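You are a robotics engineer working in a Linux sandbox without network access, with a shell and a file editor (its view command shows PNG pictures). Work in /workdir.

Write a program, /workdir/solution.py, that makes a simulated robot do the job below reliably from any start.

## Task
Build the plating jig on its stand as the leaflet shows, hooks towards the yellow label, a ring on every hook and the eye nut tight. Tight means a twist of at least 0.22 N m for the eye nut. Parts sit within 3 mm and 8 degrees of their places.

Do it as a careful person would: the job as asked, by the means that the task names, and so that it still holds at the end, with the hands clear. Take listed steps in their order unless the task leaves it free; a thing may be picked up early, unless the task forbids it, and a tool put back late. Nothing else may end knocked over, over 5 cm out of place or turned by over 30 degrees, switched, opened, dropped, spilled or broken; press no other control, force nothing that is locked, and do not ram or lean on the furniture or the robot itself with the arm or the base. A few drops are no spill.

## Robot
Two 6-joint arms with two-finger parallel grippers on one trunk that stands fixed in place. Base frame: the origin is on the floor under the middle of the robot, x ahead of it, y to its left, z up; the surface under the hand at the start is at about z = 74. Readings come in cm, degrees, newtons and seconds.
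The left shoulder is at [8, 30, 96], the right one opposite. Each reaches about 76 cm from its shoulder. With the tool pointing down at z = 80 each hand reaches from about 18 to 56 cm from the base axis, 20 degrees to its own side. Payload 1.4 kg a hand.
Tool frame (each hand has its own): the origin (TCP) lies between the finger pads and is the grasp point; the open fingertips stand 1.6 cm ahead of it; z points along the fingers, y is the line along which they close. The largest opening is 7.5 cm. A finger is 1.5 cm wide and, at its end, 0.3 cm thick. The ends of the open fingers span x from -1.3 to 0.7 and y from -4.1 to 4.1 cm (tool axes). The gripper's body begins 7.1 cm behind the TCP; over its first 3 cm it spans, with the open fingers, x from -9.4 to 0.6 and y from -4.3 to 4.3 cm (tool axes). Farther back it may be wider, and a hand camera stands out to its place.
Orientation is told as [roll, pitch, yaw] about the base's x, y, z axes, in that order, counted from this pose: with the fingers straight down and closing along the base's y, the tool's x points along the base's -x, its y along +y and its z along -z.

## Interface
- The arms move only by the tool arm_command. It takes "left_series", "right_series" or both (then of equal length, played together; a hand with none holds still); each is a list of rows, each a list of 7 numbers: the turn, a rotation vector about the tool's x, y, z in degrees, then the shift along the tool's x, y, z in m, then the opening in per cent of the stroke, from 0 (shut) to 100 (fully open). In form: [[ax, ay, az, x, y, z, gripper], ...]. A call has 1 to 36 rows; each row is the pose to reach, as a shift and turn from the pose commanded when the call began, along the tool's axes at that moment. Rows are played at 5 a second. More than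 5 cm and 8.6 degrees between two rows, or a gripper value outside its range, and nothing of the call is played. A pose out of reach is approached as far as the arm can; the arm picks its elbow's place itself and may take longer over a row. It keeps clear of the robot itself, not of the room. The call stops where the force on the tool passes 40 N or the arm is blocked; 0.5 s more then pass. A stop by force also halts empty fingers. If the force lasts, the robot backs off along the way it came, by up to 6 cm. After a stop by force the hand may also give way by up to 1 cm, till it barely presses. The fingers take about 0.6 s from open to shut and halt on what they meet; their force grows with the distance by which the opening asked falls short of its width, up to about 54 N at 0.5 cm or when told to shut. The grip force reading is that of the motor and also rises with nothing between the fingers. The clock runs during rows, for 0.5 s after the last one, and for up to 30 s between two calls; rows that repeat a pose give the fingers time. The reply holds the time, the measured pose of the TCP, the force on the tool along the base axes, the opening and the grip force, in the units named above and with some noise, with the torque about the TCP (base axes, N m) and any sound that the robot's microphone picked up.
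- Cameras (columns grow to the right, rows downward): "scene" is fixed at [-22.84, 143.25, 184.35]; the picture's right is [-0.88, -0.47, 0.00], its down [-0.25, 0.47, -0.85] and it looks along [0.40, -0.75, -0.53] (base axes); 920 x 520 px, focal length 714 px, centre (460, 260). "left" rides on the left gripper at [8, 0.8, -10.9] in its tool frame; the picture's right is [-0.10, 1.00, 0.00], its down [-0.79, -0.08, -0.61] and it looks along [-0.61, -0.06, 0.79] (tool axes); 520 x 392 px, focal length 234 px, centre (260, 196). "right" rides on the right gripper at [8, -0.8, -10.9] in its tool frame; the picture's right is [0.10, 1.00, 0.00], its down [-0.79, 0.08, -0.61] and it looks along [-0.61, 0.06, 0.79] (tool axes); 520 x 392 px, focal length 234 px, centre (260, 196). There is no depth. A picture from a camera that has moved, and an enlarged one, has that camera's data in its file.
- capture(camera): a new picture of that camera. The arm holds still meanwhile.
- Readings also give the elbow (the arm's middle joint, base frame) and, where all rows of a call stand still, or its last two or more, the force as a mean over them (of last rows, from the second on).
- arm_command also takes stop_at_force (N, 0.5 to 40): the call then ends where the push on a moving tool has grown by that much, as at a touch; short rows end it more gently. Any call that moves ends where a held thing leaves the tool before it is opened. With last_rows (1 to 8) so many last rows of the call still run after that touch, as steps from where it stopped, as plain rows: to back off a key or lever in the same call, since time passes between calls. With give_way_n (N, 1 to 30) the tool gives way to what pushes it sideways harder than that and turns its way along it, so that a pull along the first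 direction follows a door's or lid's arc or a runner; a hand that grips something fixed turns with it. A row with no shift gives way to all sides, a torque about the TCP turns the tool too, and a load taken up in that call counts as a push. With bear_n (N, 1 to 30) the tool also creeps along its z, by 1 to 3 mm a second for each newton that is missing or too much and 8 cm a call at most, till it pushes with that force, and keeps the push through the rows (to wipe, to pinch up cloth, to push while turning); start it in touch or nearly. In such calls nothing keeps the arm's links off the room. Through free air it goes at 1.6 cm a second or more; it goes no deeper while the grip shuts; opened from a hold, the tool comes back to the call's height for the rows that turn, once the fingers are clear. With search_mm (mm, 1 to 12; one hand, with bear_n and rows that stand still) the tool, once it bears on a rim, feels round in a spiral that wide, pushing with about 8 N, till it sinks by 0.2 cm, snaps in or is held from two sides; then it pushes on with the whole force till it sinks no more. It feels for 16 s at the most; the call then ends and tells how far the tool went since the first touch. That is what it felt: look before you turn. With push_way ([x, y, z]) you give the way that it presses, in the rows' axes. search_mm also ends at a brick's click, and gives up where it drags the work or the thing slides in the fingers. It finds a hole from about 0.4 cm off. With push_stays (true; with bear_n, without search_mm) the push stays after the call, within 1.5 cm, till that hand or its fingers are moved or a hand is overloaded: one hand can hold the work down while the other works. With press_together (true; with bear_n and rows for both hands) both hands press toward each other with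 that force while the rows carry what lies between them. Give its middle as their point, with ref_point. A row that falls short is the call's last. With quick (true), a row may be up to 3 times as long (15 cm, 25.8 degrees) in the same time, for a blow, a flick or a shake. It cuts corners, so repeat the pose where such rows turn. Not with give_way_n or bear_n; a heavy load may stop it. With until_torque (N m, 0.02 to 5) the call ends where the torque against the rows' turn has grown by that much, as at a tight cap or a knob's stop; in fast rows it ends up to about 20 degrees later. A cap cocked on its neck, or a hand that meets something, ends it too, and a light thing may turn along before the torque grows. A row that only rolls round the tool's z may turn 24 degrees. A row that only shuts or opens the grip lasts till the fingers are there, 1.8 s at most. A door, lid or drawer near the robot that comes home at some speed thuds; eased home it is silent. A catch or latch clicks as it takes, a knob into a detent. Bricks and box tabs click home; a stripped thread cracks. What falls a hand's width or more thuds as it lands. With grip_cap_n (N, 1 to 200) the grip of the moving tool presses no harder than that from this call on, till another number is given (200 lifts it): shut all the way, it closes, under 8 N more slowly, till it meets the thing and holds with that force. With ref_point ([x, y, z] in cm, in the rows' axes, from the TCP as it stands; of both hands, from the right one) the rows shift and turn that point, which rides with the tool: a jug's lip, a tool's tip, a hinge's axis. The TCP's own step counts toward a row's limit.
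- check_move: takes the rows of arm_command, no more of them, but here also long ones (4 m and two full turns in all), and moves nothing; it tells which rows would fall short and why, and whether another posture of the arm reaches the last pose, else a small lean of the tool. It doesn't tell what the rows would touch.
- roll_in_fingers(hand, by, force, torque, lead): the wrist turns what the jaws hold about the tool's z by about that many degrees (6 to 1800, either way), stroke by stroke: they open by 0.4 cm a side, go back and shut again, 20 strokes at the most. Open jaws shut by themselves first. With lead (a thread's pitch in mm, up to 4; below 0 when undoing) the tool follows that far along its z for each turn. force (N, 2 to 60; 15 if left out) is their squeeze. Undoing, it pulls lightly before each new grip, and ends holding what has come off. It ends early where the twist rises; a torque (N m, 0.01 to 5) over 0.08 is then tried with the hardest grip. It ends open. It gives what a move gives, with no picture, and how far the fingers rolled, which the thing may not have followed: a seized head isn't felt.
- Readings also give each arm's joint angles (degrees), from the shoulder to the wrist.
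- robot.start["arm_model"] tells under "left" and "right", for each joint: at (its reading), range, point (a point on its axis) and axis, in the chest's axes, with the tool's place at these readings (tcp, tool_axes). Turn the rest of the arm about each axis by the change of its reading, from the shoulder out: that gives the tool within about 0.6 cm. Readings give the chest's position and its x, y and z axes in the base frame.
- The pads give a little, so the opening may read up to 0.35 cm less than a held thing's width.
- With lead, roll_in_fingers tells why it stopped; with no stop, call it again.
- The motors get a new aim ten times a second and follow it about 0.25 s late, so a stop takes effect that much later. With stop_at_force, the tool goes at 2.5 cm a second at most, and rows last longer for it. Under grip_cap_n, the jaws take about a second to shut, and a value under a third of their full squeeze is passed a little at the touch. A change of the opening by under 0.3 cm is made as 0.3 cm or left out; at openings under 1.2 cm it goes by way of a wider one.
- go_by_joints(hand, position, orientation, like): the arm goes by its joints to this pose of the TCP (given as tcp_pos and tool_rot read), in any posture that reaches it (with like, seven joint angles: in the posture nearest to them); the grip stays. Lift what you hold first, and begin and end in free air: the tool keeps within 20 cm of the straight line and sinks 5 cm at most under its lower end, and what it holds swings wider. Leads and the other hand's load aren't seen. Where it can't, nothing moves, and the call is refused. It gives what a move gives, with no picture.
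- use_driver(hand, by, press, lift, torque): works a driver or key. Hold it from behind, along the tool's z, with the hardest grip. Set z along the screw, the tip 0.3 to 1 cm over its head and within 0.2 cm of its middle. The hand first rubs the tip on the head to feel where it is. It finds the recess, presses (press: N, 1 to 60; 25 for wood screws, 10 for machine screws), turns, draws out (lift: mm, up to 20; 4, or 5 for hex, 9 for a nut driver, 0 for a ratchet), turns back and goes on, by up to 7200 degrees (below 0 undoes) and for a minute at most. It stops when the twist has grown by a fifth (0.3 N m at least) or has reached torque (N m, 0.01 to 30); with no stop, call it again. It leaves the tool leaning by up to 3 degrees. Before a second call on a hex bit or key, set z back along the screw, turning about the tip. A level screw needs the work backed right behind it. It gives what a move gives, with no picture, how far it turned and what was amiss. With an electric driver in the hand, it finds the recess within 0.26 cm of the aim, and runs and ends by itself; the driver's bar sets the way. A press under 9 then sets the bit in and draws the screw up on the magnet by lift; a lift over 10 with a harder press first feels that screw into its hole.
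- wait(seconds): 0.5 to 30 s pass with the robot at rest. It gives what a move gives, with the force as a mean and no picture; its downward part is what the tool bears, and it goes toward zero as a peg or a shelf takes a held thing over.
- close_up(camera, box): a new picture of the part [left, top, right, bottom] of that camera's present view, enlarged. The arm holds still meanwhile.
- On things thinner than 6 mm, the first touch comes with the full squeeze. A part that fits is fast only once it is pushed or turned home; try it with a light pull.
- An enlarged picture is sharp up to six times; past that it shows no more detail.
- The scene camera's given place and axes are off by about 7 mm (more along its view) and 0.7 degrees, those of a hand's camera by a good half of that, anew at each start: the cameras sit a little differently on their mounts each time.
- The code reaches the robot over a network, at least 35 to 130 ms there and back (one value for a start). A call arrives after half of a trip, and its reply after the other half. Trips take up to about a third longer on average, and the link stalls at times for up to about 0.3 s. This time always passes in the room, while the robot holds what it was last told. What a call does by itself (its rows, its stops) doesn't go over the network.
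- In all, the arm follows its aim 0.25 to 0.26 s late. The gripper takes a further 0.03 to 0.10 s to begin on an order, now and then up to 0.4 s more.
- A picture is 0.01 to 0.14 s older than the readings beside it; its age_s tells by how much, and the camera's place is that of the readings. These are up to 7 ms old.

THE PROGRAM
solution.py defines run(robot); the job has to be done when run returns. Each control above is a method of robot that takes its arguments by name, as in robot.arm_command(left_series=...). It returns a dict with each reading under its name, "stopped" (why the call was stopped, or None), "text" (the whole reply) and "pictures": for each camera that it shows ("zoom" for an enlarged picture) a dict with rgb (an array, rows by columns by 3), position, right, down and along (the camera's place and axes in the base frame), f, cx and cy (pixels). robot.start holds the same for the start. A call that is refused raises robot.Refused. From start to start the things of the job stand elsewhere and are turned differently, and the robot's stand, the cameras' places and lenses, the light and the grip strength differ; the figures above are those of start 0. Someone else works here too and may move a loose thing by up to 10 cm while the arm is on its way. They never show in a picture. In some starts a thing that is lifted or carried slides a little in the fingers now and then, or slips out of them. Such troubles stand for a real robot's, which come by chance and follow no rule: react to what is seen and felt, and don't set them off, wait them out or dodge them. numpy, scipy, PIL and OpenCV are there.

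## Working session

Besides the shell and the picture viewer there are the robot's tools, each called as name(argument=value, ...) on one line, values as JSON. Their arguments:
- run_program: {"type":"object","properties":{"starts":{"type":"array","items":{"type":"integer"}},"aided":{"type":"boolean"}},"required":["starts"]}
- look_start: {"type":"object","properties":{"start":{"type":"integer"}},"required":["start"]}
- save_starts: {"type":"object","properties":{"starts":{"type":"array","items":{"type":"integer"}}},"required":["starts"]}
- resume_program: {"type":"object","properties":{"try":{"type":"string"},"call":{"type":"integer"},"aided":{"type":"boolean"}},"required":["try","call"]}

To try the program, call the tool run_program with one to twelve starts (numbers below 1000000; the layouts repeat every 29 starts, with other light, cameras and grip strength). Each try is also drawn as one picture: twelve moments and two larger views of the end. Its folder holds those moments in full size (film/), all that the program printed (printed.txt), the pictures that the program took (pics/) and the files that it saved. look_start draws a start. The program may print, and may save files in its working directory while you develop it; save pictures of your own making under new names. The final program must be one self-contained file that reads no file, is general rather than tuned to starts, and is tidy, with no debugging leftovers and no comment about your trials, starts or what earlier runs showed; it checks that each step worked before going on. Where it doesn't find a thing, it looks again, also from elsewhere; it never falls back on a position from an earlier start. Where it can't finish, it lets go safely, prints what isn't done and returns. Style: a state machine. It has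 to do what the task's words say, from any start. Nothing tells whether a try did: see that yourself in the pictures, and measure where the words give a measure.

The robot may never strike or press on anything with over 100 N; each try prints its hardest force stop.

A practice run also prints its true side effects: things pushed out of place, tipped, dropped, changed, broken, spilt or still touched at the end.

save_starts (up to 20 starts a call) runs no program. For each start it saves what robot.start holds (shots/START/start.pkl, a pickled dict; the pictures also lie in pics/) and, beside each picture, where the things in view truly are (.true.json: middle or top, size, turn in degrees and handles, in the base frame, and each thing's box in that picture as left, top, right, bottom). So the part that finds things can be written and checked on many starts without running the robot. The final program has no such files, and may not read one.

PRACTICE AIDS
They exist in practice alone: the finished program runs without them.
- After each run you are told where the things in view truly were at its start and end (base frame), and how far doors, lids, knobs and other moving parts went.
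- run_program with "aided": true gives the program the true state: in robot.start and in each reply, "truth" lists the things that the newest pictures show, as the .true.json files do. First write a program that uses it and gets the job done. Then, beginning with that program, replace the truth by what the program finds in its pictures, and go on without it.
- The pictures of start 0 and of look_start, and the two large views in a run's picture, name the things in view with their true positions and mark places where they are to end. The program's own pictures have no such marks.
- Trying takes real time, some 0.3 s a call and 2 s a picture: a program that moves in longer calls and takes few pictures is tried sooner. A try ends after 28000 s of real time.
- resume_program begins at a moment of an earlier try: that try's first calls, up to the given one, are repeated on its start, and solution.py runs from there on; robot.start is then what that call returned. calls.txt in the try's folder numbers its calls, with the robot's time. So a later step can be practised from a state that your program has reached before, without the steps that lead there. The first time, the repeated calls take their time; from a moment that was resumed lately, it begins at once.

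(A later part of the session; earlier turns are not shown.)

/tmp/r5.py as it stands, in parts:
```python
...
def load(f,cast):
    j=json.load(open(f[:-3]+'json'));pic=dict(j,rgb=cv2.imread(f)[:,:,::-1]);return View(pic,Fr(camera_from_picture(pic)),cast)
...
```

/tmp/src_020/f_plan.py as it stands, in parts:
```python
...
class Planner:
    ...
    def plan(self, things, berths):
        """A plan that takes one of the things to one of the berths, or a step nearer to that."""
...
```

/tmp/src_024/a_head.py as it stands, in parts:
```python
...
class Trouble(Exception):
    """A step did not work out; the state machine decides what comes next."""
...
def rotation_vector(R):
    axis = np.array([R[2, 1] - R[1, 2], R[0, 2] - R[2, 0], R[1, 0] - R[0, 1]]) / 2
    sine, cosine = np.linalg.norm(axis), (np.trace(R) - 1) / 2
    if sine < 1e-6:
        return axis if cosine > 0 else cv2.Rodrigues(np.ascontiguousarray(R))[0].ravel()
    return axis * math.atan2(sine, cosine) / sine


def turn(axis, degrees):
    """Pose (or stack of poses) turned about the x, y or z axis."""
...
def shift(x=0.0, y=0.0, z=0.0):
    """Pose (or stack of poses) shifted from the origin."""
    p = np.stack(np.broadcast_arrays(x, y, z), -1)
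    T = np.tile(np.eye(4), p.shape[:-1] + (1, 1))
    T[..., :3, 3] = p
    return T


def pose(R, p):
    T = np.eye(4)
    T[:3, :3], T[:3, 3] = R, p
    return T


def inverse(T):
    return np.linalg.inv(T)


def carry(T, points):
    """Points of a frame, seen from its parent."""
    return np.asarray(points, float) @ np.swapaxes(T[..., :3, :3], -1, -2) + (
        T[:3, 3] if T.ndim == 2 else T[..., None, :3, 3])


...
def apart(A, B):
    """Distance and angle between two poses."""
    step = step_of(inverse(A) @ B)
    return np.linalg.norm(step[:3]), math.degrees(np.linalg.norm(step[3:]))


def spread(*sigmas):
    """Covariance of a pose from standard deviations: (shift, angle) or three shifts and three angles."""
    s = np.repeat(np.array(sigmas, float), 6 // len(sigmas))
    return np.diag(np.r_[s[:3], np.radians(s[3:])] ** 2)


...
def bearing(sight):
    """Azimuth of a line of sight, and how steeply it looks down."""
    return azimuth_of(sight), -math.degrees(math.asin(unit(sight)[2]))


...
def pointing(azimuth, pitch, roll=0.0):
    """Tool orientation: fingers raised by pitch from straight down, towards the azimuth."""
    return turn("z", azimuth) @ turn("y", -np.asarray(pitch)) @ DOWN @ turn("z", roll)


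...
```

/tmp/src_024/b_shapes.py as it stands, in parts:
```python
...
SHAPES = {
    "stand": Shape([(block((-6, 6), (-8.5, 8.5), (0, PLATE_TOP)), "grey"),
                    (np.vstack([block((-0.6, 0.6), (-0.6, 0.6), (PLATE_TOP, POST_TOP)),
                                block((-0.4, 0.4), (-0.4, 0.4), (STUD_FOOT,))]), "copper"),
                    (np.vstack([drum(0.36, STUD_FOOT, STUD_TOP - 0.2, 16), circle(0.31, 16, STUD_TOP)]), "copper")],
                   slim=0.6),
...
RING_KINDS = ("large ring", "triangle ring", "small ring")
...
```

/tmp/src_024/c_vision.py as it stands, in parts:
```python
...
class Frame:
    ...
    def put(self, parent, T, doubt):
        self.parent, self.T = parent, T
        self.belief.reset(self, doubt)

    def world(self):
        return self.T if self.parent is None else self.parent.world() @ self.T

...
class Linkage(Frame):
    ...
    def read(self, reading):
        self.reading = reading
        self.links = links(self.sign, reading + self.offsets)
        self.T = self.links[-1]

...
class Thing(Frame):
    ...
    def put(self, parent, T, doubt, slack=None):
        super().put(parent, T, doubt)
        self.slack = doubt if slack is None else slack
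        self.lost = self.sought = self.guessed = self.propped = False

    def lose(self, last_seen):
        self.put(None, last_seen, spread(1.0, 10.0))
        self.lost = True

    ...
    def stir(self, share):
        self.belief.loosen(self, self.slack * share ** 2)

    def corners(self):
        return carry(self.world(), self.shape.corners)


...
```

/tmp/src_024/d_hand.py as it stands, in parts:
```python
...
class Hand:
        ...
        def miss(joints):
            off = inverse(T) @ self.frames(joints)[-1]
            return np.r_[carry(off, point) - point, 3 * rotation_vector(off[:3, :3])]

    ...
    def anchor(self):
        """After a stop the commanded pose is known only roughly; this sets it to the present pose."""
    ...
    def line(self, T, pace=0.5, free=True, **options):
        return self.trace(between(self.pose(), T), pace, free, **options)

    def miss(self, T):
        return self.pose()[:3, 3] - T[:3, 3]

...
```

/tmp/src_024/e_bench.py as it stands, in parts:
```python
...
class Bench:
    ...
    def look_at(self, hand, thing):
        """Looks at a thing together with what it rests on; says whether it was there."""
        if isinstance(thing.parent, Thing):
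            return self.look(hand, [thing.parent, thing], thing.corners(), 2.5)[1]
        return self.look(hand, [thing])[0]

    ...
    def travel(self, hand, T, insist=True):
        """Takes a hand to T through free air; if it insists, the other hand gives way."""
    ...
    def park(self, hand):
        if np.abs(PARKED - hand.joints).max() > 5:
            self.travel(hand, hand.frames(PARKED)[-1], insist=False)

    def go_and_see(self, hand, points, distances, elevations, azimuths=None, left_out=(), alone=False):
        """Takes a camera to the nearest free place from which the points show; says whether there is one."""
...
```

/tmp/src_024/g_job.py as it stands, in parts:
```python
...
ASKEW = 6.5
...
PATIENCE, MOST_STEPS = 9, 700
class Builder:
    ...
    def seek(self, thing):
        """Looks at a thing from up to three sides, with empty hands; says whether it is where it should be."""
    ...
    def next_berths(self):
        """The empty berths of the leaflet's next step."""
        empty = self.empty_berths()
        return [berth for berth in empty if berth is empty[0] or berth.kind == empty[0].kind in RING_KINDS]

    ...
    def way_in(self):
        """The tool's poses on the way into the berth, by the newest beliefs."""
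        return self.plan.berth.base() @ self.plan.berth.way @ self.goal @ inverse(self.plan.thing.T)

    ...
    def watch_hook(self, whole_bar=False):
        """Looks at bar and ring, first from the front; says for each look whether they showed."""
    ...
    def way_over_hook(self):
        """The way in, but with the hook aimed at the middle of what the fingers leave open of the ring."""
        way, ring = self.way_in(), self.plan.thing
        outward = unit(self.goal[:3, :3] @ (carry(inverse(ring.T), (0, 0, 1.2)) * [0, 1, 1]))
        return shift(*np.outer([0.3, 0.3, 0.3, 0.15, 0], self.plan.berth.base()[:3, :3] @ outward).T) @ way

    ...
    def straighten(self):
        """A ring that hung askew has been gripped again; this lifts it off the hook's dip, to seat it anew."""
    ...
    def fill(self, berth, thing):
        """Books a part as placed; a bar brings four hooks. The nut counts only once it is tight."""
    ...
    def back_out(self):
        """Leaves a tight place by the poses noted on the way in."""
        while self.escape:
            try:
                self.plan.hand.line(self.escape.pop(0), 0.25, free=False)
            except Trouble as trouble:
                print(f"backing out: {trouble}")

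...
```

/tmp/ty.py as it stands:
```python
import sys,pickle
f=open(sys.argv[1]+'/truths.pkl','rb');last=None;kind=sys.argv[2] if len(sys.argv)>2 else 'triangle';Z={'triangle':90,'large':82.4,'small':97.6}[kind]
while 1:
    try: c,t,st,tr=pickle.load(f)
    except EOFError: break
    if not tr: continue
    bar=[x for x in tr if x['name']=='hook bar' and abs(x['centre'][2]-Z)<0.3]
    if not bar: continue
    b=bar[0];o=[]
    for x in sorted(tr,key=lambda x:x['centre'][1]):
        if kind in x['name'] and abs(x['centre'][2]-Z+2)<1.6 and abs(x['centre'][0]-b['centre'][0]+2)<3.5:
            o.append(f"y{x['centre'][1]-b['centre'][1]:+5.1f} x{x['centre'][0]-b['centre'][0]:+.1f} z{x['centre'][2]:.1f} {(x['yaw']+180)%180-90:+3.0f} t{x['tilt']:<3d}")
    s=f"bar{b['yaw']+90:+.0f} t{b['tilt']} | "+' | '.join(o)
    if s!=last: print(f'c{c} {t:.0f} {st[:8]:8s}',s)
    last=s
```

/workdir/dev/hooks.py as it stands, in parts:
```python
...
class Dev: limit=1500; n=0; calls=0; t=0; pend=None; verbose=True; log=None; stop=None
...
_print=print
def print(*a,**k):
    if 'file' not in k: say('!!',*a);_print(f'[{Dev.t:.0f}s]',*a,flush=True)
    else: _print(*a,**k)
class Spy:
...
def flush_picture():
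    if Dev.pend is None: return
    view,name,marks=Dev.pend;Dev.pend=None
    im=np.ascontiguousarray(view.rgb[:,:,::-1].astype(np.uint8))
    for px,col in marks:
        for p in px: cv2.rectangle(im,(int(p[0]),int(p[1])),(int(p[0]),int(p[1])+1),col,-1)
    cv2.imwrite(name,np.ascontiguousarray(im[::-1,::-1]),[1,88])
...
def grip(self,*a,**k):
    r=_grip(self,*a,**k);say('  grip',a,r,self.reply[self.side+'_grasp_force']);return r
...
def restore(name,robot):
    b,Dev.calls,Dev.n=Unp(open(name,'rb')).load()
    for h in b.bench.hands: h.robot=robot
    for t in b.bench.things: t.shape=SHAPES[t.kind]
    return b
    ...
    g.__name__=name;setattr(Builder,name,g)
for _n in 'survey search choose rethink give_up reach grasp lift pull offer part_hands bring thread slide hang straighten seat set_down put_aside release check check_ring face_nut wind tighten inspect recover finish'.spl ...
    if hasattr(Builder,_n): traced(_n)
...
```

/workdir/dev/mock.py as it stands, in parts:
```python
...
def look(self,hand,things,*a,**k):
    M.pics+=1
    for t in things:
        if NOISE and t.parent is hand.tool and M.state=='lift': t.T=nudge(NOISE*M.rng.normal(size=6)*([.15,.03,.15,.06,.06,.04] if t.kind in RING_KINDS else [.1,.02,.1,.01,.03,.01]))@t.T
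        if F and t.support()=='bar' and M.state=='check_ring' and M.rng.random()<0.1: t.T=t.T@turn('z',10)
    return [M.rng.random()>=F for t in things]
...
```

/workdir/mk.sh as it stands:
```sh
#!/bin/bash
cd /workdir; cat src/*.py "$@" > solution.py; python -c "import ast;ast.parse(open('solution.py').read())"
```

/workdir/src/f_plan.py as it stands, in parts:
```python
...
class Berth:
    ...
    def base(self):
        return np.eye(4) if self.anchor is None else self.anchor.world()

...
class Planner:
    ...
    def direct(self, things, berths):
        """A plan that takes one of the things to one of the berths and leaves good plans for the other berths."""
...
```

```bash
cd /workdir; cat > /tmp/tr2.py <<'EOF'
import sys,glob,pickle;args=sys.argv[1:];sys.argv=['x'];__name__='m'
src=''.join(open(f).read() for f in sorted(glob.glob('/workdir/src/*.py')))
exec(compile(src,'s','exec'));np.set_printoptions(precision=1,suppress=True,linewidth=200)
for r in args:
    out,bel=pickle.load(open(r+'/truth.pkl','rb'))
    seen={}
    for cam,ts in out.items():
        for t in ts: seen[(t['name'],tuple(t['centre']))]=t
    bars=[t for t in seen.values() if t['name']=='hook bar'];line=[]
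    S=[T for k,s,T,L,lost in bel if k=='stand'][0];s0=np.round((np.mean([t['centre'][:2] for t in seen.values() if 'tube' in t['name']],0)-[4.5,3.5])/5)*5+[4.5,3.5]
    for t in sorted(seen.values(),key=lambda t:(round(t['centre'][2]/4),t['centre'][1])):
        if 'triangle' in t['name'] and t['centre'][2]>78:
            b=min(bars,key=lambda b:abs(b['centre'][2]-2-t['centre'][2]))
            B=shift(*s0,b['centre'][2]-0.8)@turn('z',b['yaw']+90);p=carry(inverse(B),t['centre'])
            k=min([x for x in bel if x[0]==t['name']],key=lambda x:np.linalg.norm(carry(inverse(S),x[2][:3,3])[:2]+s0-t['centre'][:2]))
            rv=np.degrees(rotation_vector(k[3][:3,:3]));yaw=(t['yaw']-b['yaw']+90)%180-90
            side=np.sign(p[1]-round((p[1]+12)/8)*8+12)
            print(r[-3:],f"y{p[1]:+5.1f} true yaw {yaw:+3.0f} tilt {t['tilt']:3d} | belief spin,swing,yaw",rv, f"apparent {rv[2]+(t['tilt']>60)*side*1.73*rv[1]:+.0f} / {rv[2]-(t['tilt']>60)*side*1.73*rv[1]:+.0f}")
EOF
python /tmp/tr2.py runs/024_*
```

```text
142 y-12.4 true yaw  +3 tilt 120 | belief spin,swing,yaw [0.4 1.  3.1] apparent +1 / +5
142 y -4.0 true yaw  +9 tilt   2 | belief spin,swing,yaw [ 1.9 -0.5  9.5] apparent +9 / +9
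142 y +4.0 true yaw  -3 tilt   1 | belief spin,swing,yaw [ 0.4 -1.2 -6.9] apparent -7 / -7
142 y+12.0 true yaw  +0 tilt   1 | belief spin,swing,yaw [ 0.2 -1.1 -1.6] apparent -2 / -2
143 y-12.4 true yaw  +0 tilt 115 | belief spin,swing,yaw [ -2.6   4.1 -14. ] apparent -21 / -7
143 y -3.9 true yaw  +6 tilt   6 | belief spin,swing,yaw [0.7 0.6 6.4] apparent +6 / +6
143 y +3.7 true yaw  +6 tilt 118 | belief spin,swing,yaw [-1.8 -0.1  4.2] apparent +4 / +4
143 y+11.7 true yaw  +6 tilt 121 | belief spin,swing,yaw [-0.1  0.9 -8.3] apparent -10 / -7
144 y-12.3 true yaw  +6 tilt 122 | belief spin,swing,yaw [ 1.2  1.6 -1.2] apparent -4 / +2
144 y -4.0 true yaw  +2 tilt   1 | belief spin,swing,yaw [ 0.7 -0.6 -1. ] apparent -1 / -1
144 y +4.0 true yaw  +2 tilt   3 | belief spin,swing,yaw [-1.   0.   4.3] apparent +4 / +4
144 y+12.1 true yaw  -2 tilt   4 | belief spin,swing,yaw [ 2.8 -0.2 -2.7] apparent -3 / -3
145 y-12.4 true yaw  +4 tilt 118 | belief spin,swing,yaw [-2.7  1.2  0.1] apparent -2 / +2
145 y -4.0 true yaw  +0 tilt   1 | belief spin,swing,yaw [-0.1 -1.7 -1.3] apparent -1 / -1
145 y +3.9 true yaw  +0 tilt   3 | belief spin,swing,yaw [-1.6  1.1  1.7] apparent +2 / +2
145 y+11.6 true yaw  +5 tilt 118 | belief spin,swing,yaw [-0.9  1.3  4.2] apparent +2 / +6
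146 y-12.4 true yaw  +6 tilt 116 | belief spin,swing,yaw [-3.  -0.2  2.4] apparent +3 / +2
146 y -3.8 true yaw  +9 tilt   6 | belief spin,swing,yaw [ 4.9  0.8 10.9] apparent +11 / +11
146 y +4.1 true yaw  +3 tilt   4 | belief spin,swing,yaw [ 2.4 -3.6  3.7] apparent +4 / +4
146 y+11.8 true yaw  -1 tilt 122 | belief spin,swing,yaw [ 1.5 -0.3 -1.9] apparent -1 / -2
147 y-12.4 true yaw  +6 tilt 117 | belief spin,swing,yaw [-3.4  2.8 -0.3] apparent -5 / +5
147 y -3.9 true yaw  +0 tilt   3 | belief spin,swing,yaw [1.1 1.  0.7] apparent +1 / +1
147 y +4.2 true yaw  +6 tilt   5 | belief spin,swing,yaw [ 3.9 -2.9  3.1] apparent +3 / +3
147 y+11.6 true yaw -10 tilt 117 | belief spin,swing,yaw [-3.3 -2.1 -2.9] apparent +1 / -7
148 y-12.5 true yaw  +3 tilt 114 | belief spin,swing,yaw [-4.8  1.1  1.6] apparent -0 / +3
148 y -4.1 true yaw  -2 tilt   4 | belief spin,swing,yaw [-3.5 -0.4 -6.1] apparent -6 / -6
148 y +3.7 true yaw  +5 tilt 120 | belief spin,swing,yaw [0.1 0.2 1.9] apparent +2 / +2
148 y+12.3 true yaw  -1 tilt 123 | belief spin,swing,yaw [-1.7  0.   2.2] apparent +2 / +2
149 y-12.5 true yaw  -1 tilt 116 | belief spin,swing,yaw [-5.5  0.8 -2.6] apparent -4 / -1
149 y -4.0 true yaw  -1 tilt   1 | belief spin,swing,yaw [ 2.8 -3.3 -1.6] apparent -2 / -2
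149 y +3.7 true yaw  +2 tilt 121 | belief spin,swing,yaw [1.8 1.  4.2] apparent +2 / +6
149 y+11.6 true yaw  +0 tilt 119 | belief spin,swing,yaw [-0.3 -0.1 -0.7] apparent -1 / -1
150 y-12.4 true yaw  +5 tilt 116 | belief spin,swing,yaw [-3.   3.   2.9] apparent -2 / +8
150 y -3.9 true yaw  -1 tilt   0 | belief spin,swing,yaw [1.1 0.9 0.5] apparent +0 / +0
150 y +3.7 true yaw  +2 tilt 118 | belief spin,swing,yaw [-1.8 -0.6 -3.8] apparent -3 / -5
150 y+12.1 true yaw  +2 tilt   1 | belief spin,swing,yaw [-0.1 -1.4  0.5] apparent +1 / +1
151 y-12.4 true yaw +10 tilt 119 | belief spin,swing,yaw [-1.4  0.9  6.2] apparent +5 / +8
151 y -3.9 true yaw  +3 tilt   2 | belief spin,swing,yaw [ 2.6 -1.1  1.6] apparent +2 / +2
151 y +3.9 true yaw  -1 tilt   2 | belief spin,swing,yaw [0.1 0.8 0.2] apparent +0 / +0
151 y+12.0 true yaw  +1 tilt   2 | belief spin,swing,yaw [ 1.9 -2.9  5.1] apparent +5 / +5
152 y-12.3 true yaw  +2 tilt 119 | belief spin,swing,yaw [-2.2  1.2  1.5] apparent -1 / +4
152 y -4.0 true yaw  -4 tilt   0 | belief spin,swing,yaw [ 1.   1.  -0.6] apparent -1 / -1
152 y +3.7 true yaw  -1 tilt 120 | belief spin,swing,yaw [-0.3 -1.3 -3.7] apparent -2 / -6
152 y+12.3 true yaw  -3 tilt 121 | belief spin,swing,yaw [-1.2 -2.5 -6.4] apparent -11 / -2
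153 y-12.4 true yaw  +1 tilt 118 | belief spin,swing,yaw [-3.1  0.3 -1.8] apparent -2 / -1
153 y -4.0 true yaw  -3 tilt   4 | belief spin,swing,yaw [-3.1 -1.4 -1. ] apparent -1 / -1
153 y +3.6 true yaw  +0 tilt 118 | belief spin,swing,yaw [-2.1 -1.3 -3.1] apparent -1 / -5
153 y+11.7 true yaw  +0 tilt 122 | belief spin,swing,yaw [ 0.8 -1.4 -2.2] apparent +0 / -5
```

```bash
cd /workdir; cat > dev/x10.py <<'EOF'
def drive(b,state):
    for _ in range(40):
        try: state=state()
        except Trouble as t:
            print(state.__name__,t);state=b.recover
        if state is None or state.__name__=='choose': return
def true_of(tr,ring):
    bar=[x for x in tr if x['name']=='hook bar' and abs(x['centre'][2]-90)<0.4]
    c=[x for x in tr if x['name']==ring.kind and x['centre'][2]>80]
    if not bar or not c: return None
    x=min(c,key=lambda x:abs(x['centre'][1]-bar[0]['centre'][1]-ring.T[1,3]))
    if abs(x['centre'][1]-bar[0]['centre'][1]-ring.T[1,3])>2: return None
    return f"yaw {(x['yaw']-bar[0]['yaw']+90)%180-90:+.0f} t{x['tilt']} bar {bar[0]['yaw']+90:+.0f}"
def rv(ring): return np.degrees(rotation_vector(ring.T[:3,:3])).round(0)
def run(robot):
    global ASKEW
    Dev.keep=1;Dev.limit=3000;ASKEW=100
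    raw=robot;robot=Spy(robot);last={}
    for nm in ('capture','close_up'):
        def mk(nm):
            f=getattr(robot,nm)
            def g(**k):
                r=f(**k);last['t']=r.get('truth') or [];return r
            return g
        setattr(robot,nm,mk(nm))
    b=restore('/workdir/runs/024_start142/ck0283.pkl',robot)
    globals()['checkpoint']=lambda *a:None
    hooks=b.next_berths()
    def views(ring,berth,tag):
        _print(tag,int(berth.rest[1,3]),b.plan.hand.side,'check',rv(ring),true_of(last['t'],ring),flush=True)
        hand=b.plan.hand.partner
        for name,el,az in (('high',(48,66),(-20,20)),('side',(10,35),np.sort(-hand.sign*np.array([40,60])))):
            if b.bench.go_and_see(hand,ring.corners(),(20,32),el,az,[berth.anchor,ring],alone=True):
                ring.put(berth.anchor,berth.rest,spread(0.25,0.1,0.08,5,4,12));berth.anchor.stir(0.3)
                ok=b.bench.look_at(hand,ring)
                _print('      ',name,np.round(bearing(ring.world()[:3,3]-hand.camera.world()[:3,3])),ok,f'q{ring.last_fit.quality:.2f}',rv(ring),true_of(last['t'],ring),flush=True)
    try:
        for x in hooks: x.way[-1,2,3]=0.6
        for k in range(8):
            if any(x.thing is None for x in hooks):
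                drive(b,b.choose)
                if b.plan.berth.thing is not None: views(b.plan.thing,b.plan.berth,'first h0.6')
        for h in (0.9,0.2,0.6):
            for x in hooks:
                x.way[-1,2,3]=h;b.plan=b.planner.direct([x.thing],[x])
                if b.plan is None: _print('no plan');continue
                drive(b,b.reach)
                if x.thing is not None: views(x.thing,x,f'again h{h}')
        bar=hooks[0].anchor;hand=b.bench.hands[0]
        for h in b.bench.hands: b.bench.park(h)
        T=bar.world()@shift(0,8,0.5)@pointing(-90,20)@shift(0,0,-1.6);hand.opening=3.2
        b.bench.travel(hand,T@shift(z=-5));hand.line(T,0.2,free=False);hand.grip(2.0)
        for dx in (1.2,1.8,2.4,3.0,0,-1.2,-1.8,-2.4,-3.0,0):
            hand.line(shift(dx)@T,0.1,free=False);robot.capture(camera='scene')
            _print('push',dx,hand.miss(T).round(2),hand.reply['left_ft_force'],[(x['yaw'],x['tilt']) for x in last['t'] if x['name']=='hook bar'],flush=True)
    except OutOfTime: _print('OUT OF TIME')
    finally: flush_picture()
EOF
./mk.sh dev/hooks.py dev/x10.py
```

```text
(no output)
```

resume_program(try="024_start142", call=283, aided=true)

```text
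start 142: the program crashed; ended at 1160 s after 322 calls; force stops 0; side effects: none; picture: runs/026_start142/film.png
truly, at the start (base frame, cm): spacer tube middle [35.4, 17.9, 77.0], turned -103.0 degrees; hook bar middle [30.8, 60.6, 74.8], turned -105.0 degrees; large ring middle [36.4, 1.3, 77.4], turned -90.0 degrees; large ring middle [40.2, 1.3, 77.4], turned -90.0 degrees; large ring middle [44.4, 1.3, 77.4], turned -90.0 degrees; large ring middle [49.0, 1.3, 77.4], turned -90.0 degrees; spacer tube middle [47.8, 39.5, 77.0], turned -158.0 degrees; hook bar middle [69.9, 52.1, 74.8], turned 127.0 degrees; triangle ring middle [36.2, -6.5, 77.1], turned -90.0 degrees; triangle ring middle [40.4, -6.5, 77.1], turned -90.0 degrees; triangle ring middle [44.6, -6.5, 77.1], turned -90.0 degrees; triangle ring middle [48.8, -6.5, 77.1], turned -90.0 degrees; spacer tube middle [28.8, 19.8, 77.0], turned -93.0 degrees; hook bar middle [49.9, 56.4, 74.8], turned 112.0 degrees; small ring middle [36.0, -14.3, 76.7], turned -90.0 degrees; small ring middle [40.2, -14.3, 76.7], turned -90.0 degrees
truly, at the end (base frame, cm): spacer tube middle [35.4, 17.9, 77.0], turned -103.0 degrees; hook bar middle [48.4, 23.5, 82.4], turned -90.0 degrees; large ring middle [46.9, 11.4, 80.1], turned -90.0 degrees; large ring middle [46.9, 35.5, 80.2], turned 91.0 degrees; large ring middle [46.9, 19.5, 80.2], turned -91.0 degrees; large ring middle [47.2, 27.4, 80.2], turned -91.0 degrees; spacer tube middle [49.5, 23.4, 78.6], turned -119.0 degrees; hook bar middle [63.5, 50.8, 74.8], turned 99.0 degrees; triangle ring middle [46.9, 19.5, 88.1], turned 88.0 degrees; triangle ring middle [47.0, 27.6, 88.1], turned -87.0 degrees; triangle ring middle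 [47.3, 35.4, 88.1], turned 92.0 degrees; triangle ring middle [46.8, 11.2, 87.5], turned -86.0 degrees; spacer tube middle [49.5, 23.5, 86.2], turned -19.0 degrees; hook bar middle [48.4, 23.5, 90.0], turned -91.0 degrees; small ring middle [36.0, -14.3, 76.7], turned -90.0 degrees; small ring middle [40.2, -14.3, 76.7], turned -90.0 degrees
st h0.6 -4 left check [ 2. -2.  2.] yaw +1 t1 bar +0
       side [40. 12.] True q0.75 [-0.  0. -1.] yaw +1 t1 bar +0
first h0.6 4 left check [ 0. -1. -1.] yaw -2 t1 bar -1
       side [44. 29.] True q0.71 [ 1. -2. -2.] yaw -2 t1 bar -1
again h0.9 -12 right check [ 1. -2. -4.] yaw -8 t121 bar -2
       high [-17.  49.] True q0.71 [ 1. -4. -5.] yaw -8 t121 bar -2
       side [-41.  35.] True q0.75 [ 1. -2. -5.] yaw -8 t121 bar -2
again h0.9 -4 left check [-3. -1.  1.] yaw +2 t3 bar -2
       side [60. 16.] True q0.85 [-5.  0.  0.] yaw +2 t3 bar -2
again h0.9 4 left check [3. 6. 1.] yaw +2 t6 bar -2
       side [39. 14.] True q0.79 [2. 7. 0.] yaw +2 t6 bar -2
again h0.9 12 left check [ 0.  2. -0.] yaw -1 t4 bar -2
       side [42. 13.] True q0.71 [-0.  4. -2.] yaw -1 t4 bar -2
again h0.2 -12 right check [ 0. -0.  3.] yaw +3 t120 bar -1
       high [-13.  49.] True q0.75 [-0. -2.  3.] yaw +3 t120 bar -1
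       side [-40.  35.] True q0.78 [1. 0. 4.] yaw +3 t120 bar -1
again h0.2 -4 right check [-1. -1.  1.] yaw +2 t1 bar -1
       high [-12.  49.] True q0.81 [ 0. -3.  3.] yaw +2 t1 bar -1
       side [-42.  36.] True q0.72 [-1. -2.  3.] yaw +2 t1 bar -1
again h0.2 4 left check [-1.  1.  2.] yaw -2 t2 bar -1
       side [40. 27.] True q0.72 [-1. -0. -1.] yaw -2 t2 bar -1
again h0.2 12 left check [-7. -3. 15.] yaw +15 t7 bar -1
       side [37. 17.] True q0.77 [-8.  1. 12.] yaw +15 t7 bar -1
again h0.6 -12 right check [-1.  2.  0.] yaw +7 t119 bar -2
       high [-18.  49.] True q0.72 [-1.  1.  1.] yaw +7 t119 bar -2
       side [-41.  35.] True q0.79 [-0.  4.  2.] yaw +7 t119 bar -2
again h0.6 -4 left check [-1.  0. -1.] yaw -1 t2 bar -2
       side [54. 11.] True q0.86 [-2.  1. -2.] yaw -1 t2 bar -2
again h0.6 4 left check [2. 2. 3.] yaw +5 t3 bar -1
       side [40. 13.] True q0.76 [1. 4. 2.] yaw +5 t3 bar -1
again h0.6 12 left check [-6. -2.  2.] yaw +3 t7 bar -1
       side [42. 12.] True q0.81 [-7. -0.  2.] yaw +3 t7 bar -1
Traceback (most recent call last):
  File "solution.py", line 2892, in run
    b.bench.travel(hand,T@shift(z=-5));hand.line(T,0.2,free=False);hand.grip(2.0)
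    ~~~~~~~~~~~~~~^^^^^^^^^^^^^^^^^^^^
  File "solution.py", line 1605, in travel
    raise Trouble("a pose is out of reach")
<run_path>.Trouble: a pose is out of reach
```

```bash
cd /workdir; head -12 runs/026_start142/printed.txt; python /tmp/ty.py runs/026_start142 triangle | cut -c1-170 | head -70
```

```text
first h0.6 -12 right check [-1.  0.  0.] yaw +1 t119 bar +0
       high [-13.  49.] True q0.75 [-1. -1.  1.] yaw +1 t119 bar +0
       side [-41.  34.] True q0.62 [1. 1. 2.] yaw +1 t119 bar +0
first h0.6 12 left check [ 1. -1. -0.] yaw +0 t1 bar +0
       side [55. 12.] True q0.76 [ 0.  1. -1.] yaw +0 t1 bar +0
first h0.6 -4 left check [ 2. -2.  2.] yaw +1 t1 bar +0
       side [40. 12.] True q0.75 [-0.  0. -1.] yaw +1 t1 bar +0
first h0.6 4 left check [ 0. -1. -1.] yaw -2 t1 bar -1
       side [44. 29.] True q0.71 [ 1. -2. -2.] yaw -2 t1 bar -1
again h0.9 -12 right check [ 1. -2. -4.] yaw -8 t121 bar -2
       high [-17.  49.] True q0.71 [ 1. -4. -5.] yaw -8 t121 bar -2
       side [-41.  35.] True q0.75 [ 1. -2. -5.] yaw -8 t121 bar -2
c285 518 reach    bar+0 t0 | 
c301 547 hang     bar+0 t0 | y-12.5 x-1.4 z89.4  +2 t119
c306 555 check_ri bar+0 t0 | y-12.4 x-1.3 z87.5  +1 t119
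c337 626 check_ri bar+0 t0 | y-12.4 x-1.3 z87.5  +1 t119 | y+12.0 x-1.4 z88.1  +0 t1  
c363 683 check_ri bar+0 t0 | y-12.4 x-1.3 z87.5  +1 t119 | y -4.0 x-1.4 z88.1  +1 t1   | y+12.0 x-1.4 z88.1  +0 t1  
c370 704 reach    bar+0 t0 | y-12.4 x-1.3 z87.5  +1 t119 | y+12.0 x-1.4 z88.1  +0 t1  
c379 724 hang     bar+0 t0 | y-12.4 x-1.3 z87.5  +1 t119 | y -4.0 x-1.4 z88.1  +1 t1   | y+12.0 x-1.4 z88.1  +0 t1  
c394 744 check_ri bar-1 t0 | y-12.3 x-1.5 z87.5  +1 t120 | y -4.0 x-1.4 z88.1  +0 t1   | y +4.0 x-1.2 z88.1  -3 t1   | y+12.0 x-1.1 z88.1  -1 t1  
c405 761 straight bar-2 t0 | y-12.4 x-1.5 z88.6 -16 t120 | y -4.0 x-1.5 z88.1  +0 t0   | y +4.0 x-1.1 z88.1  -4 t1   | y+12.1 x-1.0 z88.0  -2 t1  
c410 771 check_ri bar-2 t0 | y-12.3 x-1.7 z87.5 -10 t121 | y -4.0 x-1.5 z88.1  +0 t1   | y +4.0 x-1.2 z88.1  -4 t0   | y+12.0 x-1.0 z88.1  -2 t1  
c425 799 straight bar-2 t0 | y-12.3 x-1.7 z87.5 -10 t121 | y -3.9 x-1.7 z89.4  +3 t4   | y +4.0 x-1.2 z88.1  -4 t0   | y+12.0 x-1.0 z88.1  -2 t1  
c429 808 check_ri bar-2 t0 | y-12.3 x-1.7 z87.5 -10 t121 | y -4.0 x-1.5 z88.1  +0 t3   | y +4.0 x-1.2 z88.1  -4 t0   | y+12.0 x-1.0 z88.1  -2 t1  
c435 823 reach    bar-2 t0 | y-12.3 x-1.7 z87.5 -10 t121 | y +4.0 x-1.2 z88.1  -4 t0   | y+12.0 x-1.0 z88.1  -2 t1  
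c441 831 straight bar-2 t0 | y-12.3 x-1.8 z87.5 -10 t120 | y -4.0 x-1.6 z88.1  -1 t3   | y +4.0 x-0.9 z89.6 +14 t12  | y+12.1 x-0.9 z88.1  -3 t1  
c446 841 check_ri bar-2 t0 | y-12.3 x-1.8 z87.5 -10 t120 | y -4.0 x-1.6 z88.1  -1 t3   | y +4.1 x-1.3 z88.1  +0 t6   | y+12.1 x-0.9 z88.1  -3 t1  
c450 850 reach    bar-2 t0 | y-12.3 x-1.8 z87.5 -10 t120 | y +4.1 x-1.3 z88.1  +0 t6   | y+12.1 x-0.9 z88.1  -3 t1  
c456 859 straight bar-2 t0 | y-12.3 x-1.8 z87.5  -8 t120 | y +4.1 x-1.3 z88.1  +0 t5  
c461 868 check_ri bar-2 t0 | y-12.3 x-1.8 z87.5  -8 t120 | y +4.1 x-1.3 z88.1  +0 t5   | y+12.0 x-1.0 z88.1  -3 t4  
c466 875 reach    bar-2 t0 | y-12.3 x-1.8 z87.5  -8 t120 | y -4.0 x-1.5 z88.1  +0 t3   | y +4.1 x-1.3 z88.1  +0 t5   | y+12.0 x-1.0 z88.1  -3 t4  
c468 878 grasp    bar-2 t0 | y-12.3 x-1.8 z87.5  -8 t120 | y +4.1 x-1.3 z88.1  +0 t5   | y+12.0 x-1.0 z88.1  -3 t4  
c472 886 straight bar-1 t0 | y-12.1 x-1.9 z88.4  +4 t119 | y -4.0 x-1.5 z88.1  +1 t3   | y +4.1 x-1.4 z88.1  +1 t4   | y+12.0 x-1.2 z88.1  -2 t1  
c477 897 check_ri bar-1 t0 | y-12.3 x-1.6 z87.5  +2 t120 | y -4.0 x-1.5 z88.1  +1 t3   | y +4.1 x-1.4 z88.1  +1 t4   | y+12.0 x-1.2 z88.1  -2 t1  
c492 928 straight bar-1 t0 | y-12.3 x-1.6 z87.5  +2 t120 | y -3.9 x-1.5 z88.8  +0 t2   | y +4.1 x-1.3 z88.1  +1 t3   | y+12.0 x-1.1 z88.1  -3 t1  
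c497 939 check_ri bar-1 t0 | y-12.3 x-1.6 z87.5  +2 t120 | y -4.0 x-1.5 z88.1  +1 t1   | y +4.1 x-1.3 z88.1  +1 t3   | y+12.0 x-1.1 z88.1  -3 t1  
c511 966 straight bar-1 t0 | y-12.3 x-1.7 z87.5  +2 t120 | y -4.0 x-1.5 z88.1  +1 t1   | y +4.0 x-1.5 z88.9  -8 t4   | y+12.1 x-1.0 z88.1  -3 t1  
c516 980 check_ri bar-1 t0 | y-12.3 x-1.7 z87.5  +2 t120 | y -4.0 x-1.5 z88.1  +1 t1   | y +4.0 x-1.3 z88.1  -3 t2   | y+12.1 x-1.0 z88.1  -3 t1  
c522 993 reach    bar-1 t0 | y-12.3 x-1.7 z87.5  +2 t120 | y +4.0 x-1.3 z88.1  -3 t2   | y+12.1 x-1.0 z88.1  -3 t1  
c528 1002 straight bar-1 t0 | y-12.3 x-1.7 z87.5  +2 t120 | y +4.0 x-1.3 z88.1  -3 t2   | y+12.2 x-0.6 z89.0 +18 t15 
c533 1010 check_ri bar-1 t0 | y-12.3 x-1.7 z87.5  +2 t120 | y +4.0 x-1.3 z88.1  -3 t2   | y+11.9 x-1.1 z88.1 +14 t7  
c537 1016 reach    bar-1 t0 | y-12.3 x-1.7 z87.5  +2 t120 | y -4.0 x-1.5 z88.1  +1 t1   | y +4.0 x-1.3 z88.1  -3 t2   | y+11.9 x-1.1 z88.1 +14 t7  
c543 1024 straight bar-2 t0 | y-12.2 x-1.4 z88.3 -23 t122 | y -4.0 x-1.5 z88.1  +1 t2   | y +4.0 x-1.3 z88.1  -4 t2   | y+12.0 x-1.0 z88.1 +12 t5  
c548 1036 check_ri bar-2 t0 | y-12.3 x-1.8 z87.5  +5 t119 | y -4.0 x-1.5 z88.1  +1 t2   | y +4.0 x-1.3 z88.1  -4 t2   | y+12.0 x-1.0 z88.1 +12 t5  
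c563 1064 straight bar-2 t0 | y-12.3 x-1.7 z87.5  +4 t118 | y -4.0 x-1.4 z89.2  -5 t2   | y +4.0 x-1.3 z88.1  -4 t2   | y+12.0 x-1.0 z88.1 +12 t4  
c568 1076 check_ri bar-2 t0 | y-12.3 x-1.7 z87.5  +4 t118 | y -4.0 x-1.5 z88.1  -3 t2   | y +4.0 x-1.3 z88.1  -4 t2   | y+12.0 x-1.0 z88.1 +12 t4  
c576 1092 grasp    bar-2 t0 | y-12.3 x-1.7 z87.5  +4 t118 | y +4.0 x-1.3 z88.1  -4 t2   | y+12.0 x-1.0 z88.1 +12 t4  
c580 1098 straight bar-1 t0 | y-12.3 x-1.6 z87.5  +5 t119 | y -4.0 x-1.5 z88.1  -2 t2   | y +4.0 x-1.0 z89.2 +16 t12  | y+12.0 x-1.1 z88.1 +11 t2  
c585 1108 check_ri bar-1 t0 | y-12.3 x-1.6 z87.5  +5 t119 | y -4.0 x-1.5 z88.1  -2 t2   | y +4.1 x-1.5 z88.1  +4 t3   | y+12.0 x-1.1 z88.1 +11 t2  
c589 1119 reach    bar-1 t0 | y-12.3 x-1.6 z87.5  +5 t119 | y +4.1 x-1.5 z88.1  +4 t3   | y+12.0 x-1.1 z88.1 +11 t2  
c595 1132 straight bar-1 t0 | y-12.3 x-1.5 z87.5  +5 t120 | y +4.1 x-1.4 z88.1  +4 t3   | y+12.0 x-0.8 z89.4 +10 t8  
c600 1146 check_ri bar-1 t0 | y-12.3 x-1.6 z87.5  +4 t120 | y +4.1 x-1.4 z88.1  +3 t3   | y+11.9 x-1.1 z88.1  +2 t7  
```

```bash
cd /workdir; for r in runs/02[24]_start*; do echo -n "$r offers $(grep -c '== offer' $r/log.txt) parts $(grep -c '== part_hands' $r/log.txt) straighten $(grep -c '== straighten' $r/log.txt) | "; grep '!!' $r/log.txt | grep -v "jig is built" | sed 's/.*!! //' | cut -c1-50 | sort | uniq -c | awk '{$1=$1};1' | tr '\n' ';'; echo; done | cut -c1-330
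```

```text
runs/022_start130 offers 0 parts 0 straighten 0 | 1 Not done: 2 x bar, 1 x tube, 1 x washer, 1 x nut;2 bring: the bar slipped out;7 grasp: the bar is not between the fingers;2 reach: the bar is not as it was seen;
runs/022_start131 offers 1 parts 1 straighten 1 | 1 anchoring the left arm: a move was refused: it fou;1 grasp: the fingers did not get round the washer;
runs/022_start132 offers 2 parts 2 straighten 0 | 1 backing out: a pose is out of reach;2 bring: the bar slipped out;3 bring: there is no free way;1 grasp: the triangle ring is not between the finger;1 reach: the bar does not show before the hand;1 reach: the small ring is not as it was seen;1 reach: the triangle ring does not s
runs/022_start133 offers 0 parts 0 straighten 1 | 1 thread: the nut does not go down the post;
runs/022_start134 offers 3 parts 1 straighten 0 | 2 backing out: a pose is out of reach;1 grasp: the small ring is not between the fingers;2 grasp: the triangle ring is not between the finger;1 grasp: the washer is not between the fingers;1 hang: a pose is out of reach;1 reach: the triangle ring is not as it was seen;1 thread: t
runs/022_start135 offers 2 parts 0 straighten 0 | 1 backing out: a pose is out of reach;1 grasp: the triangle ring is not between the finger;1 reach: the small ring is not as it was seen;1 reach: the triangle ring does not show before the;
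runs/022_start136 offers 6 parts 2 straighten 0 | 1 Not done: 1 x small ring, 1 x washer, 1 x nut;3 backing out: a pose is out of reach;10 bring: there is no free way;3 offer: there is no free way;1 seat: a pose is out of reach;
runs/022_start137 offers 2 parts 2 straighten 1 | 1 backing out: a pose is out of reach;1 grasp: the triangle ring is not between the finger;1 hang: a pose is out of reach;1 reach: the large ring is not as it was seen;1 reach: the small ring is not as it was seen;
runs/022_start138 offers 0 parts 0 straighten 1 | 1 Not done: 2 x small ring, 1 x washer, 1 x nut;3 backing out: a pose is out of reach;16 bring: there is no free way;1 seat: a pose is out of reach;
runs/022_start139 offers 0 parts 0 straighten 0 | 1 reach: the nut is not as it was seen;1 reach: the small ring is not as it was seen;2 thread: the nut does not show over the stud;
runs/022_start140 offers 0 parts 0 straighten 0 | 1 Not done: 3 x bar, 2 x tube, 1 x washer, 1 x nut;9 grasp: the bar is not between the fingers;
runs/022_start141 offers 0 parts 0 straighten 0 | 1 Not done: 2 x bar, 1 x tube, 1 x washer, 1 x nut;9 reach: the arm did not get there: out of its reach;1 reach: the bar does not show before the hand;
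runs/024_start142 offers 0 parts 0 straighten 0 | 
runs/024_start143 offers 0 parts 0 straighten 0 | 1 reach: the small ring is not as it was seen;4 thread: the nut does not show over the stud;1 thread: the washer does not go down the post;
runs/024_start144 offers 0 parts 0 straighten 1 | 1 backing out: a pose is out of reach;1 hang: a pose is out of reach;1 hang: the small ring did not go over its hook;1 hang: the small ring does not show before its hook;1 reach: the bar is not as it was seen;3 reach: the small ring is not as it was seen;
runs/024_start145 offers 1 parts 1 straighten 1 | 2 thread: the nut does not go down the post;
runs/024_start146 offers 0 parts 0 straighten 0 | 1 grasp: the fingers did not get round the small rin;1 reach: the large ring is not as it was seen;2 reach: the small ring is not as it was seen;
runs/024_start147 offers 0 parts 0 straighten 0 | 1 thread: the nut does not go down the post;
runs/024_start148 offers 1 parts 1 straighten 0 | 1 lift: the bar slipped out;
runs/024_start149 offers 1 parts 1 straighten 0 | 1 grasp: the fingers did not get round the bar;1 reach: the small ring is not as it was seen;
runs/024_start150 offers 0 parts 0 straighten 1 | 1 grasp: the large ring is not between the fingers;2 reach: the large ring is not as it was seen;
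runs/024_start151 offers 0 parts 0 straighten 0 | 
runs/024_start152 offers 0 parts 0 straighten 0 | 1 reach: the small ring is not as it was seen;
runs/024_start153 offers 0 parts 0 straighten 0 | 1 reach: the large ring is not as it was seen;1 reach: the small ring is not as it was seen;
```

```bash
cd /workdir; python - <<'EOF'
import sys;sys.path.insert(0,'/workdir/dev');from ed import sub
sub('f_plan','''    """A ring's place on a hook; the ring may come in swung a little about the hook's dip."""

    def __init__(self, kind, bar, place):
        line, thickness, _ = SHAPES[kind].wire
        drop = 2.0 if kind == "triangle ring" else math.sqrt((line[0, 1] - thickness) ** 2 - 0.28 ** 2)
        way = shift([-3.3, -2.0, -1.1, 0, 0], 0, [drop + 0.72, drop + 0.72, drop + 0.68, drop + 0.1, 0.2])
''','''    """A ring's place on a hook; the ring may come in swung a little about the hook's dip.

    It is let go just above its place: the least pressure on a hook tilts the bar, which shakes as it falls back.
    """

    def __init__(self, kind, bar, place):
        line, thickness, _ = SHAPES[kind].wire
        drop, gap = (2.0, 0.55) if kind == "triangle ring" else (math.sqrt((line[0, 1] - thickness) ** 2 - 0.08), 0.3)
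        way = shift([-3.3, -2.0, -1.1, 0, 0], 0, [drop + 0.72, drop + 0.72, drop + 0.68, drop + 0.1, gap])
''')
sub('g_job','''    def straighten(self):
        """A ring that hung askew has been gripped again; this lifts it off the hook's dip, to seat it anew."""
        hand, ring, _, _, berth = self.plan
        berth.thing, seen = None, inverse(berth.base()) @ ring.world()
        self.goal = berth.goals[np.argmin([apart(seen, goal)[1] for goal in berth.goals] + 30 * berth.costs)]
        self.escape = list(self.way_over_hook()[[3, 2, 0]])
        hand.line(shift(z=0.6) @ self.way_in()[-1], 0.1, free=False)
        self.bench.look(hand, [berth.anchor, ring], ring.corners(), 2.5)
        return self.seat
''','''    def unhook(self):
        """A ring that hung askew has been gripped again; this takes it off its hook, to hang it anew."""
        hand, ring, _, _, berth = self.plan
        berth.thing, self.goal = None, pose((inverse(berth.base()) @ ring.world())[:3, :3], berth.rest[:3, 3])
        self.escape = list(self.way_over_hook()[[3, 2, 0]])
        self.back_out(0.12)
        ring.stir(1.0)
        self.bench.look(hand, [ring])
        return self.bring
''')
sub('g_job','return self.straighten if support','return self.unhook if support')
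sub('g_job','''    def back_out(self):''','''    def back_out(self, pace=0.25):''')
sub('g_job','''self.escape.pop(0), 0.25, free=False)''','''self.escape.pop(0), pace, free=False)''')
sub('g_job','''        """A ring counts as hung when it shows from the front; if it hangs askew, it is gripped once more."""
        _, ring, _, _, berth = self.plan
        berth.anchor.stir(0.4)
        self.fill(berth, ring)
        seen = self.watch_hook()[:-1, 1]
        if not (seen.any() or self.seek(ring)):
            ring.lose(ring.world())
            raise Trouble(f"the {ring.kind} is not on its hook")
        turned = np.degrees(rotation_vector(ring.T[:3, :3]))
        if math.hypot(turned[2], turned[0] * (ring.kind == "triangle ring")) > ASKEW and ring.tries["seated"] < 2:
            ring.tries["seated"] += 1
            self.plan = self.planner.direct([ring], [berth])
            return self.choose if self.plan is None else self.reach
        return self.choose
''','''        """A ring counts as hung when it shows from the front."""
        _, ring, _, _, berth = self.plan
        berth.anchor.stir(0.4)
        self.fill(berth, ring)
        self.to_review = sorted((each for each in self.berths if each.anchor is berth.anchor),
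                                key=lambda each: each.rest[1, 3])
        if not (self.watch_hook()[:-1, 1].any() or self.seek(ring)):
            ring.lose(ring.world())
            raise Trouble(f"the {ring.kind} is not on its hook")
        return self.choose

    def review(self):
        """Looks at a ring of a full bar from one side, in doubt from both; if it hangs askew, it is hung anew."""
        bench, berth, seen = self.bench, self.to_review.pop(), False
        ring, self.plan, self.troubles = berth.thing, None, 0
        if ring is None or ring.lost:
            return self.choose
        ring.put(berth.anchor, berth.rest, berth.slack)
        ring.stir(1.0)
        berth.anchor.stir(0.4)
        for hand in bench.nearer_first(berth.base()[1, 3]):
            if (not seen or slant(ring) > ASKEW - 2) and bench.go_and_see(
                    hand, ring.corners(), (20, 32), (10, 38), np.array([-13, 13]) - 45 * hand.sign,
                    [berth.anchor, ring], alone=True):
                seen = bench.look_at(hand, ring) or seen
        if not (seen or self.seek(ring)):
            ring.lose(ring.world())
        elif slant(ring) > ASKEW and ring.tries["askew"] < 2:
            ring.tries["askew"] += 1
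            self.to_review.append(berth)
            self.plan = self.planner.direct([ring], [berth])
        return self.choose if self.plan is None else self.reach
''')
sub('g_job','''        if not berths:
            return None if self.inspected else self.inspect
''','''        if self.to_review and not any(berth.kind in RING_KINDS for berth in berths):
            return self.review
        if not berths:
            return None if self.inspected else self.inspect
''')
sub('g_job','self.berths, self.given_up, self.inspected = [], [], False','self.berths, self.given_up, self.to_review, self.inspected = [], [], [], False')
sub('g_job','''PATIENCE, MOST_STEPS = 9, 700

''','''PATIENCE, MOST_STEPS = 9, 800


def slant(ring):
    """Degrees by which a hanging ring is turned from its place; a round one may be spun at will."""
    return math.degrees(np.linalg.norm(rotation_vector(ring.T[:3, :3]) * [ring.kind == "triangle ring", 1, 1]))

''')
sub('g_job','for hand in bench.hands[::1 if y > 5 else -1]:','for hand in bench.nearer_first(y):')
sub('g_job','for hand in bench.hands[::1 if points[0, 1] > 5 else -1]:','for hand in bench.nearer_first(points[0, 1]):')
sub('e_bench','''    def all_of(self, kind):''','''    def nearer_first(self, y):
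        return self.hands[::1 if y > 5 else -1]

    def all_of(self, kind):''')
EOF
sed -i "s/hang straighten seat/hang unhook review seat/" dev/hooks.py; grep -n "straighten" -r dev/mock.py /tmp/dbg.py src; cat /tmp/dbg.py; /tmp/ctx.sh 2>&1 | head -3; cat /tmp/ctx.sh; grep -n '!!' runs/024_start143/log.txt
```

```text
dev/mock.py:84:for n in 'search choose rethink give_up reach grasp lift pull offer part_hands bring thread slide hang straighten seat set_down put_aside release check check_ring face_nut wind tighten inspect recover finish'.split(): traced(n)
src/g_job.py:362:        A part that jams below the post's shoulder is held loosely, so that it can straighten itself.
import sys;args=sys.argv[1:];sys.argv=['x'];__name__='m'
exec(open('/workdir/dev/mock.py').read())
_route=Route.find
def who(be,hand,q):
    fr=hand.frames(q);B=hand_balls(hand.sign);op=max(hand.width,hand.opening)
    if hand.load is not None:
        cb=load_balls(hand.load.kind);B=np.vstack([B,np.c_[carry(hand.load.T,cb[:,:3]),cb[:,3:]]])
    c=carry(fr[-1],B[:,:3])+op/2*B[:,5:]*fr[-1][:3,1]
    c=np.vstack([c]+[carry(fr[k],p[:,:3]) for k,p in ARM_BALLS.items()]);r=np.r_[B[:,3]+B[:,4],np.concatenate([p[:,3]+p[:,4] for p in ARM_BALLS.values()])]
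    o=[]
    for n,s,T in [(t.kind,t.shape,t.world()) for t in be.things if t is not hand.load and not t.lost]+[('trunk',TRUNK,be.chest)]:
        d=s.distance(carry(inverse(T),c))-r;o.append((round(d.min(),1),n,int(d.argmin())))
    return sorted(o)[:2]
def route(me):
    t=time.process_time();r=_route(me);t=time.process_time()-t;self,hand,goal=me.bench,me.hand,me.ends[1]
    if r is not None and len(r)>1:
        w=np.vstack([hand.joints,r]);M.routes.append((len(r),round((np.abs(np.diff(w,axis=0))@me.sweep).sum()/(np.abs(w[0]-w[-1])@me.sweep),1),round(t,1)))
        assert np.allclose(r[-1],goal)
    if r is None or t>3:
        print('   route',M.state,hand.side,hand.load and hand.load.kind,'FAIL'*(r is None),'%.0fs'%t,hand.joints,goal,self.clearance(hand,[hand.joints,goal],loaded=True),who(self,hand,hand.joints),who(self,hand,goal),flush=True)
        pickle.dump((hand.side,hand.joints,goal),open('/tmp/last_route.pkl','wb'))
    return r
Route.find=route;M.routes=[]
for a in args:
    l,_,seed=a.partition(':');l=int(l);M.t=M.pics=0;M.worst={};M.cpu={};M.seq=[]
    b=build(l,int(seed or l));print('---',l,stand_of(l));b.run()
    print(' '.join(M.seq),'| t',round(M.t),'pics',M.pics,M.worst,{k:round(v) for k,v in M.cpu.items() if v>3},flush=True)
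    print(*[(a,float(b),c) for a,b,c in M.routes]);M.routes=[]
grep: /workdir/runs//log.txt: No such file or directory
===  
/tmp/ctx.sh: line 3: n-: arithmetic syntax error: operand expected (error token is "-")
#!/bin/bash
# run time before after
f=/workdir/runs/$1/log.txt; n=$(grep -n "^\[$2s .*!!" $f | head -1 | cut -d: -f1); echo "=== $1 $2"; sed -n "$((n-$3)),$((n+$4))p" $f | grep -v "== \(recover\|choose\|reach\|grasp\|release\|bring\)" | cut -c1-150 | sed 's/  */ /g'
760:[811s c448] !! reach: the small ring is not as it was seen
920:[1006s c540] !! thread: the washer does not go down the post
964:[1049s c565] !! thread: the nut does not show over the stud
974:[1052s c569] !! thread: the nut does not show over the stud
984:[1056s c573] !! thread: the nut does not show over the stud
994:[1059s c577] !! thread: the nut does not show over the stud
1163:[1331s c690] !! The jig is built.
```

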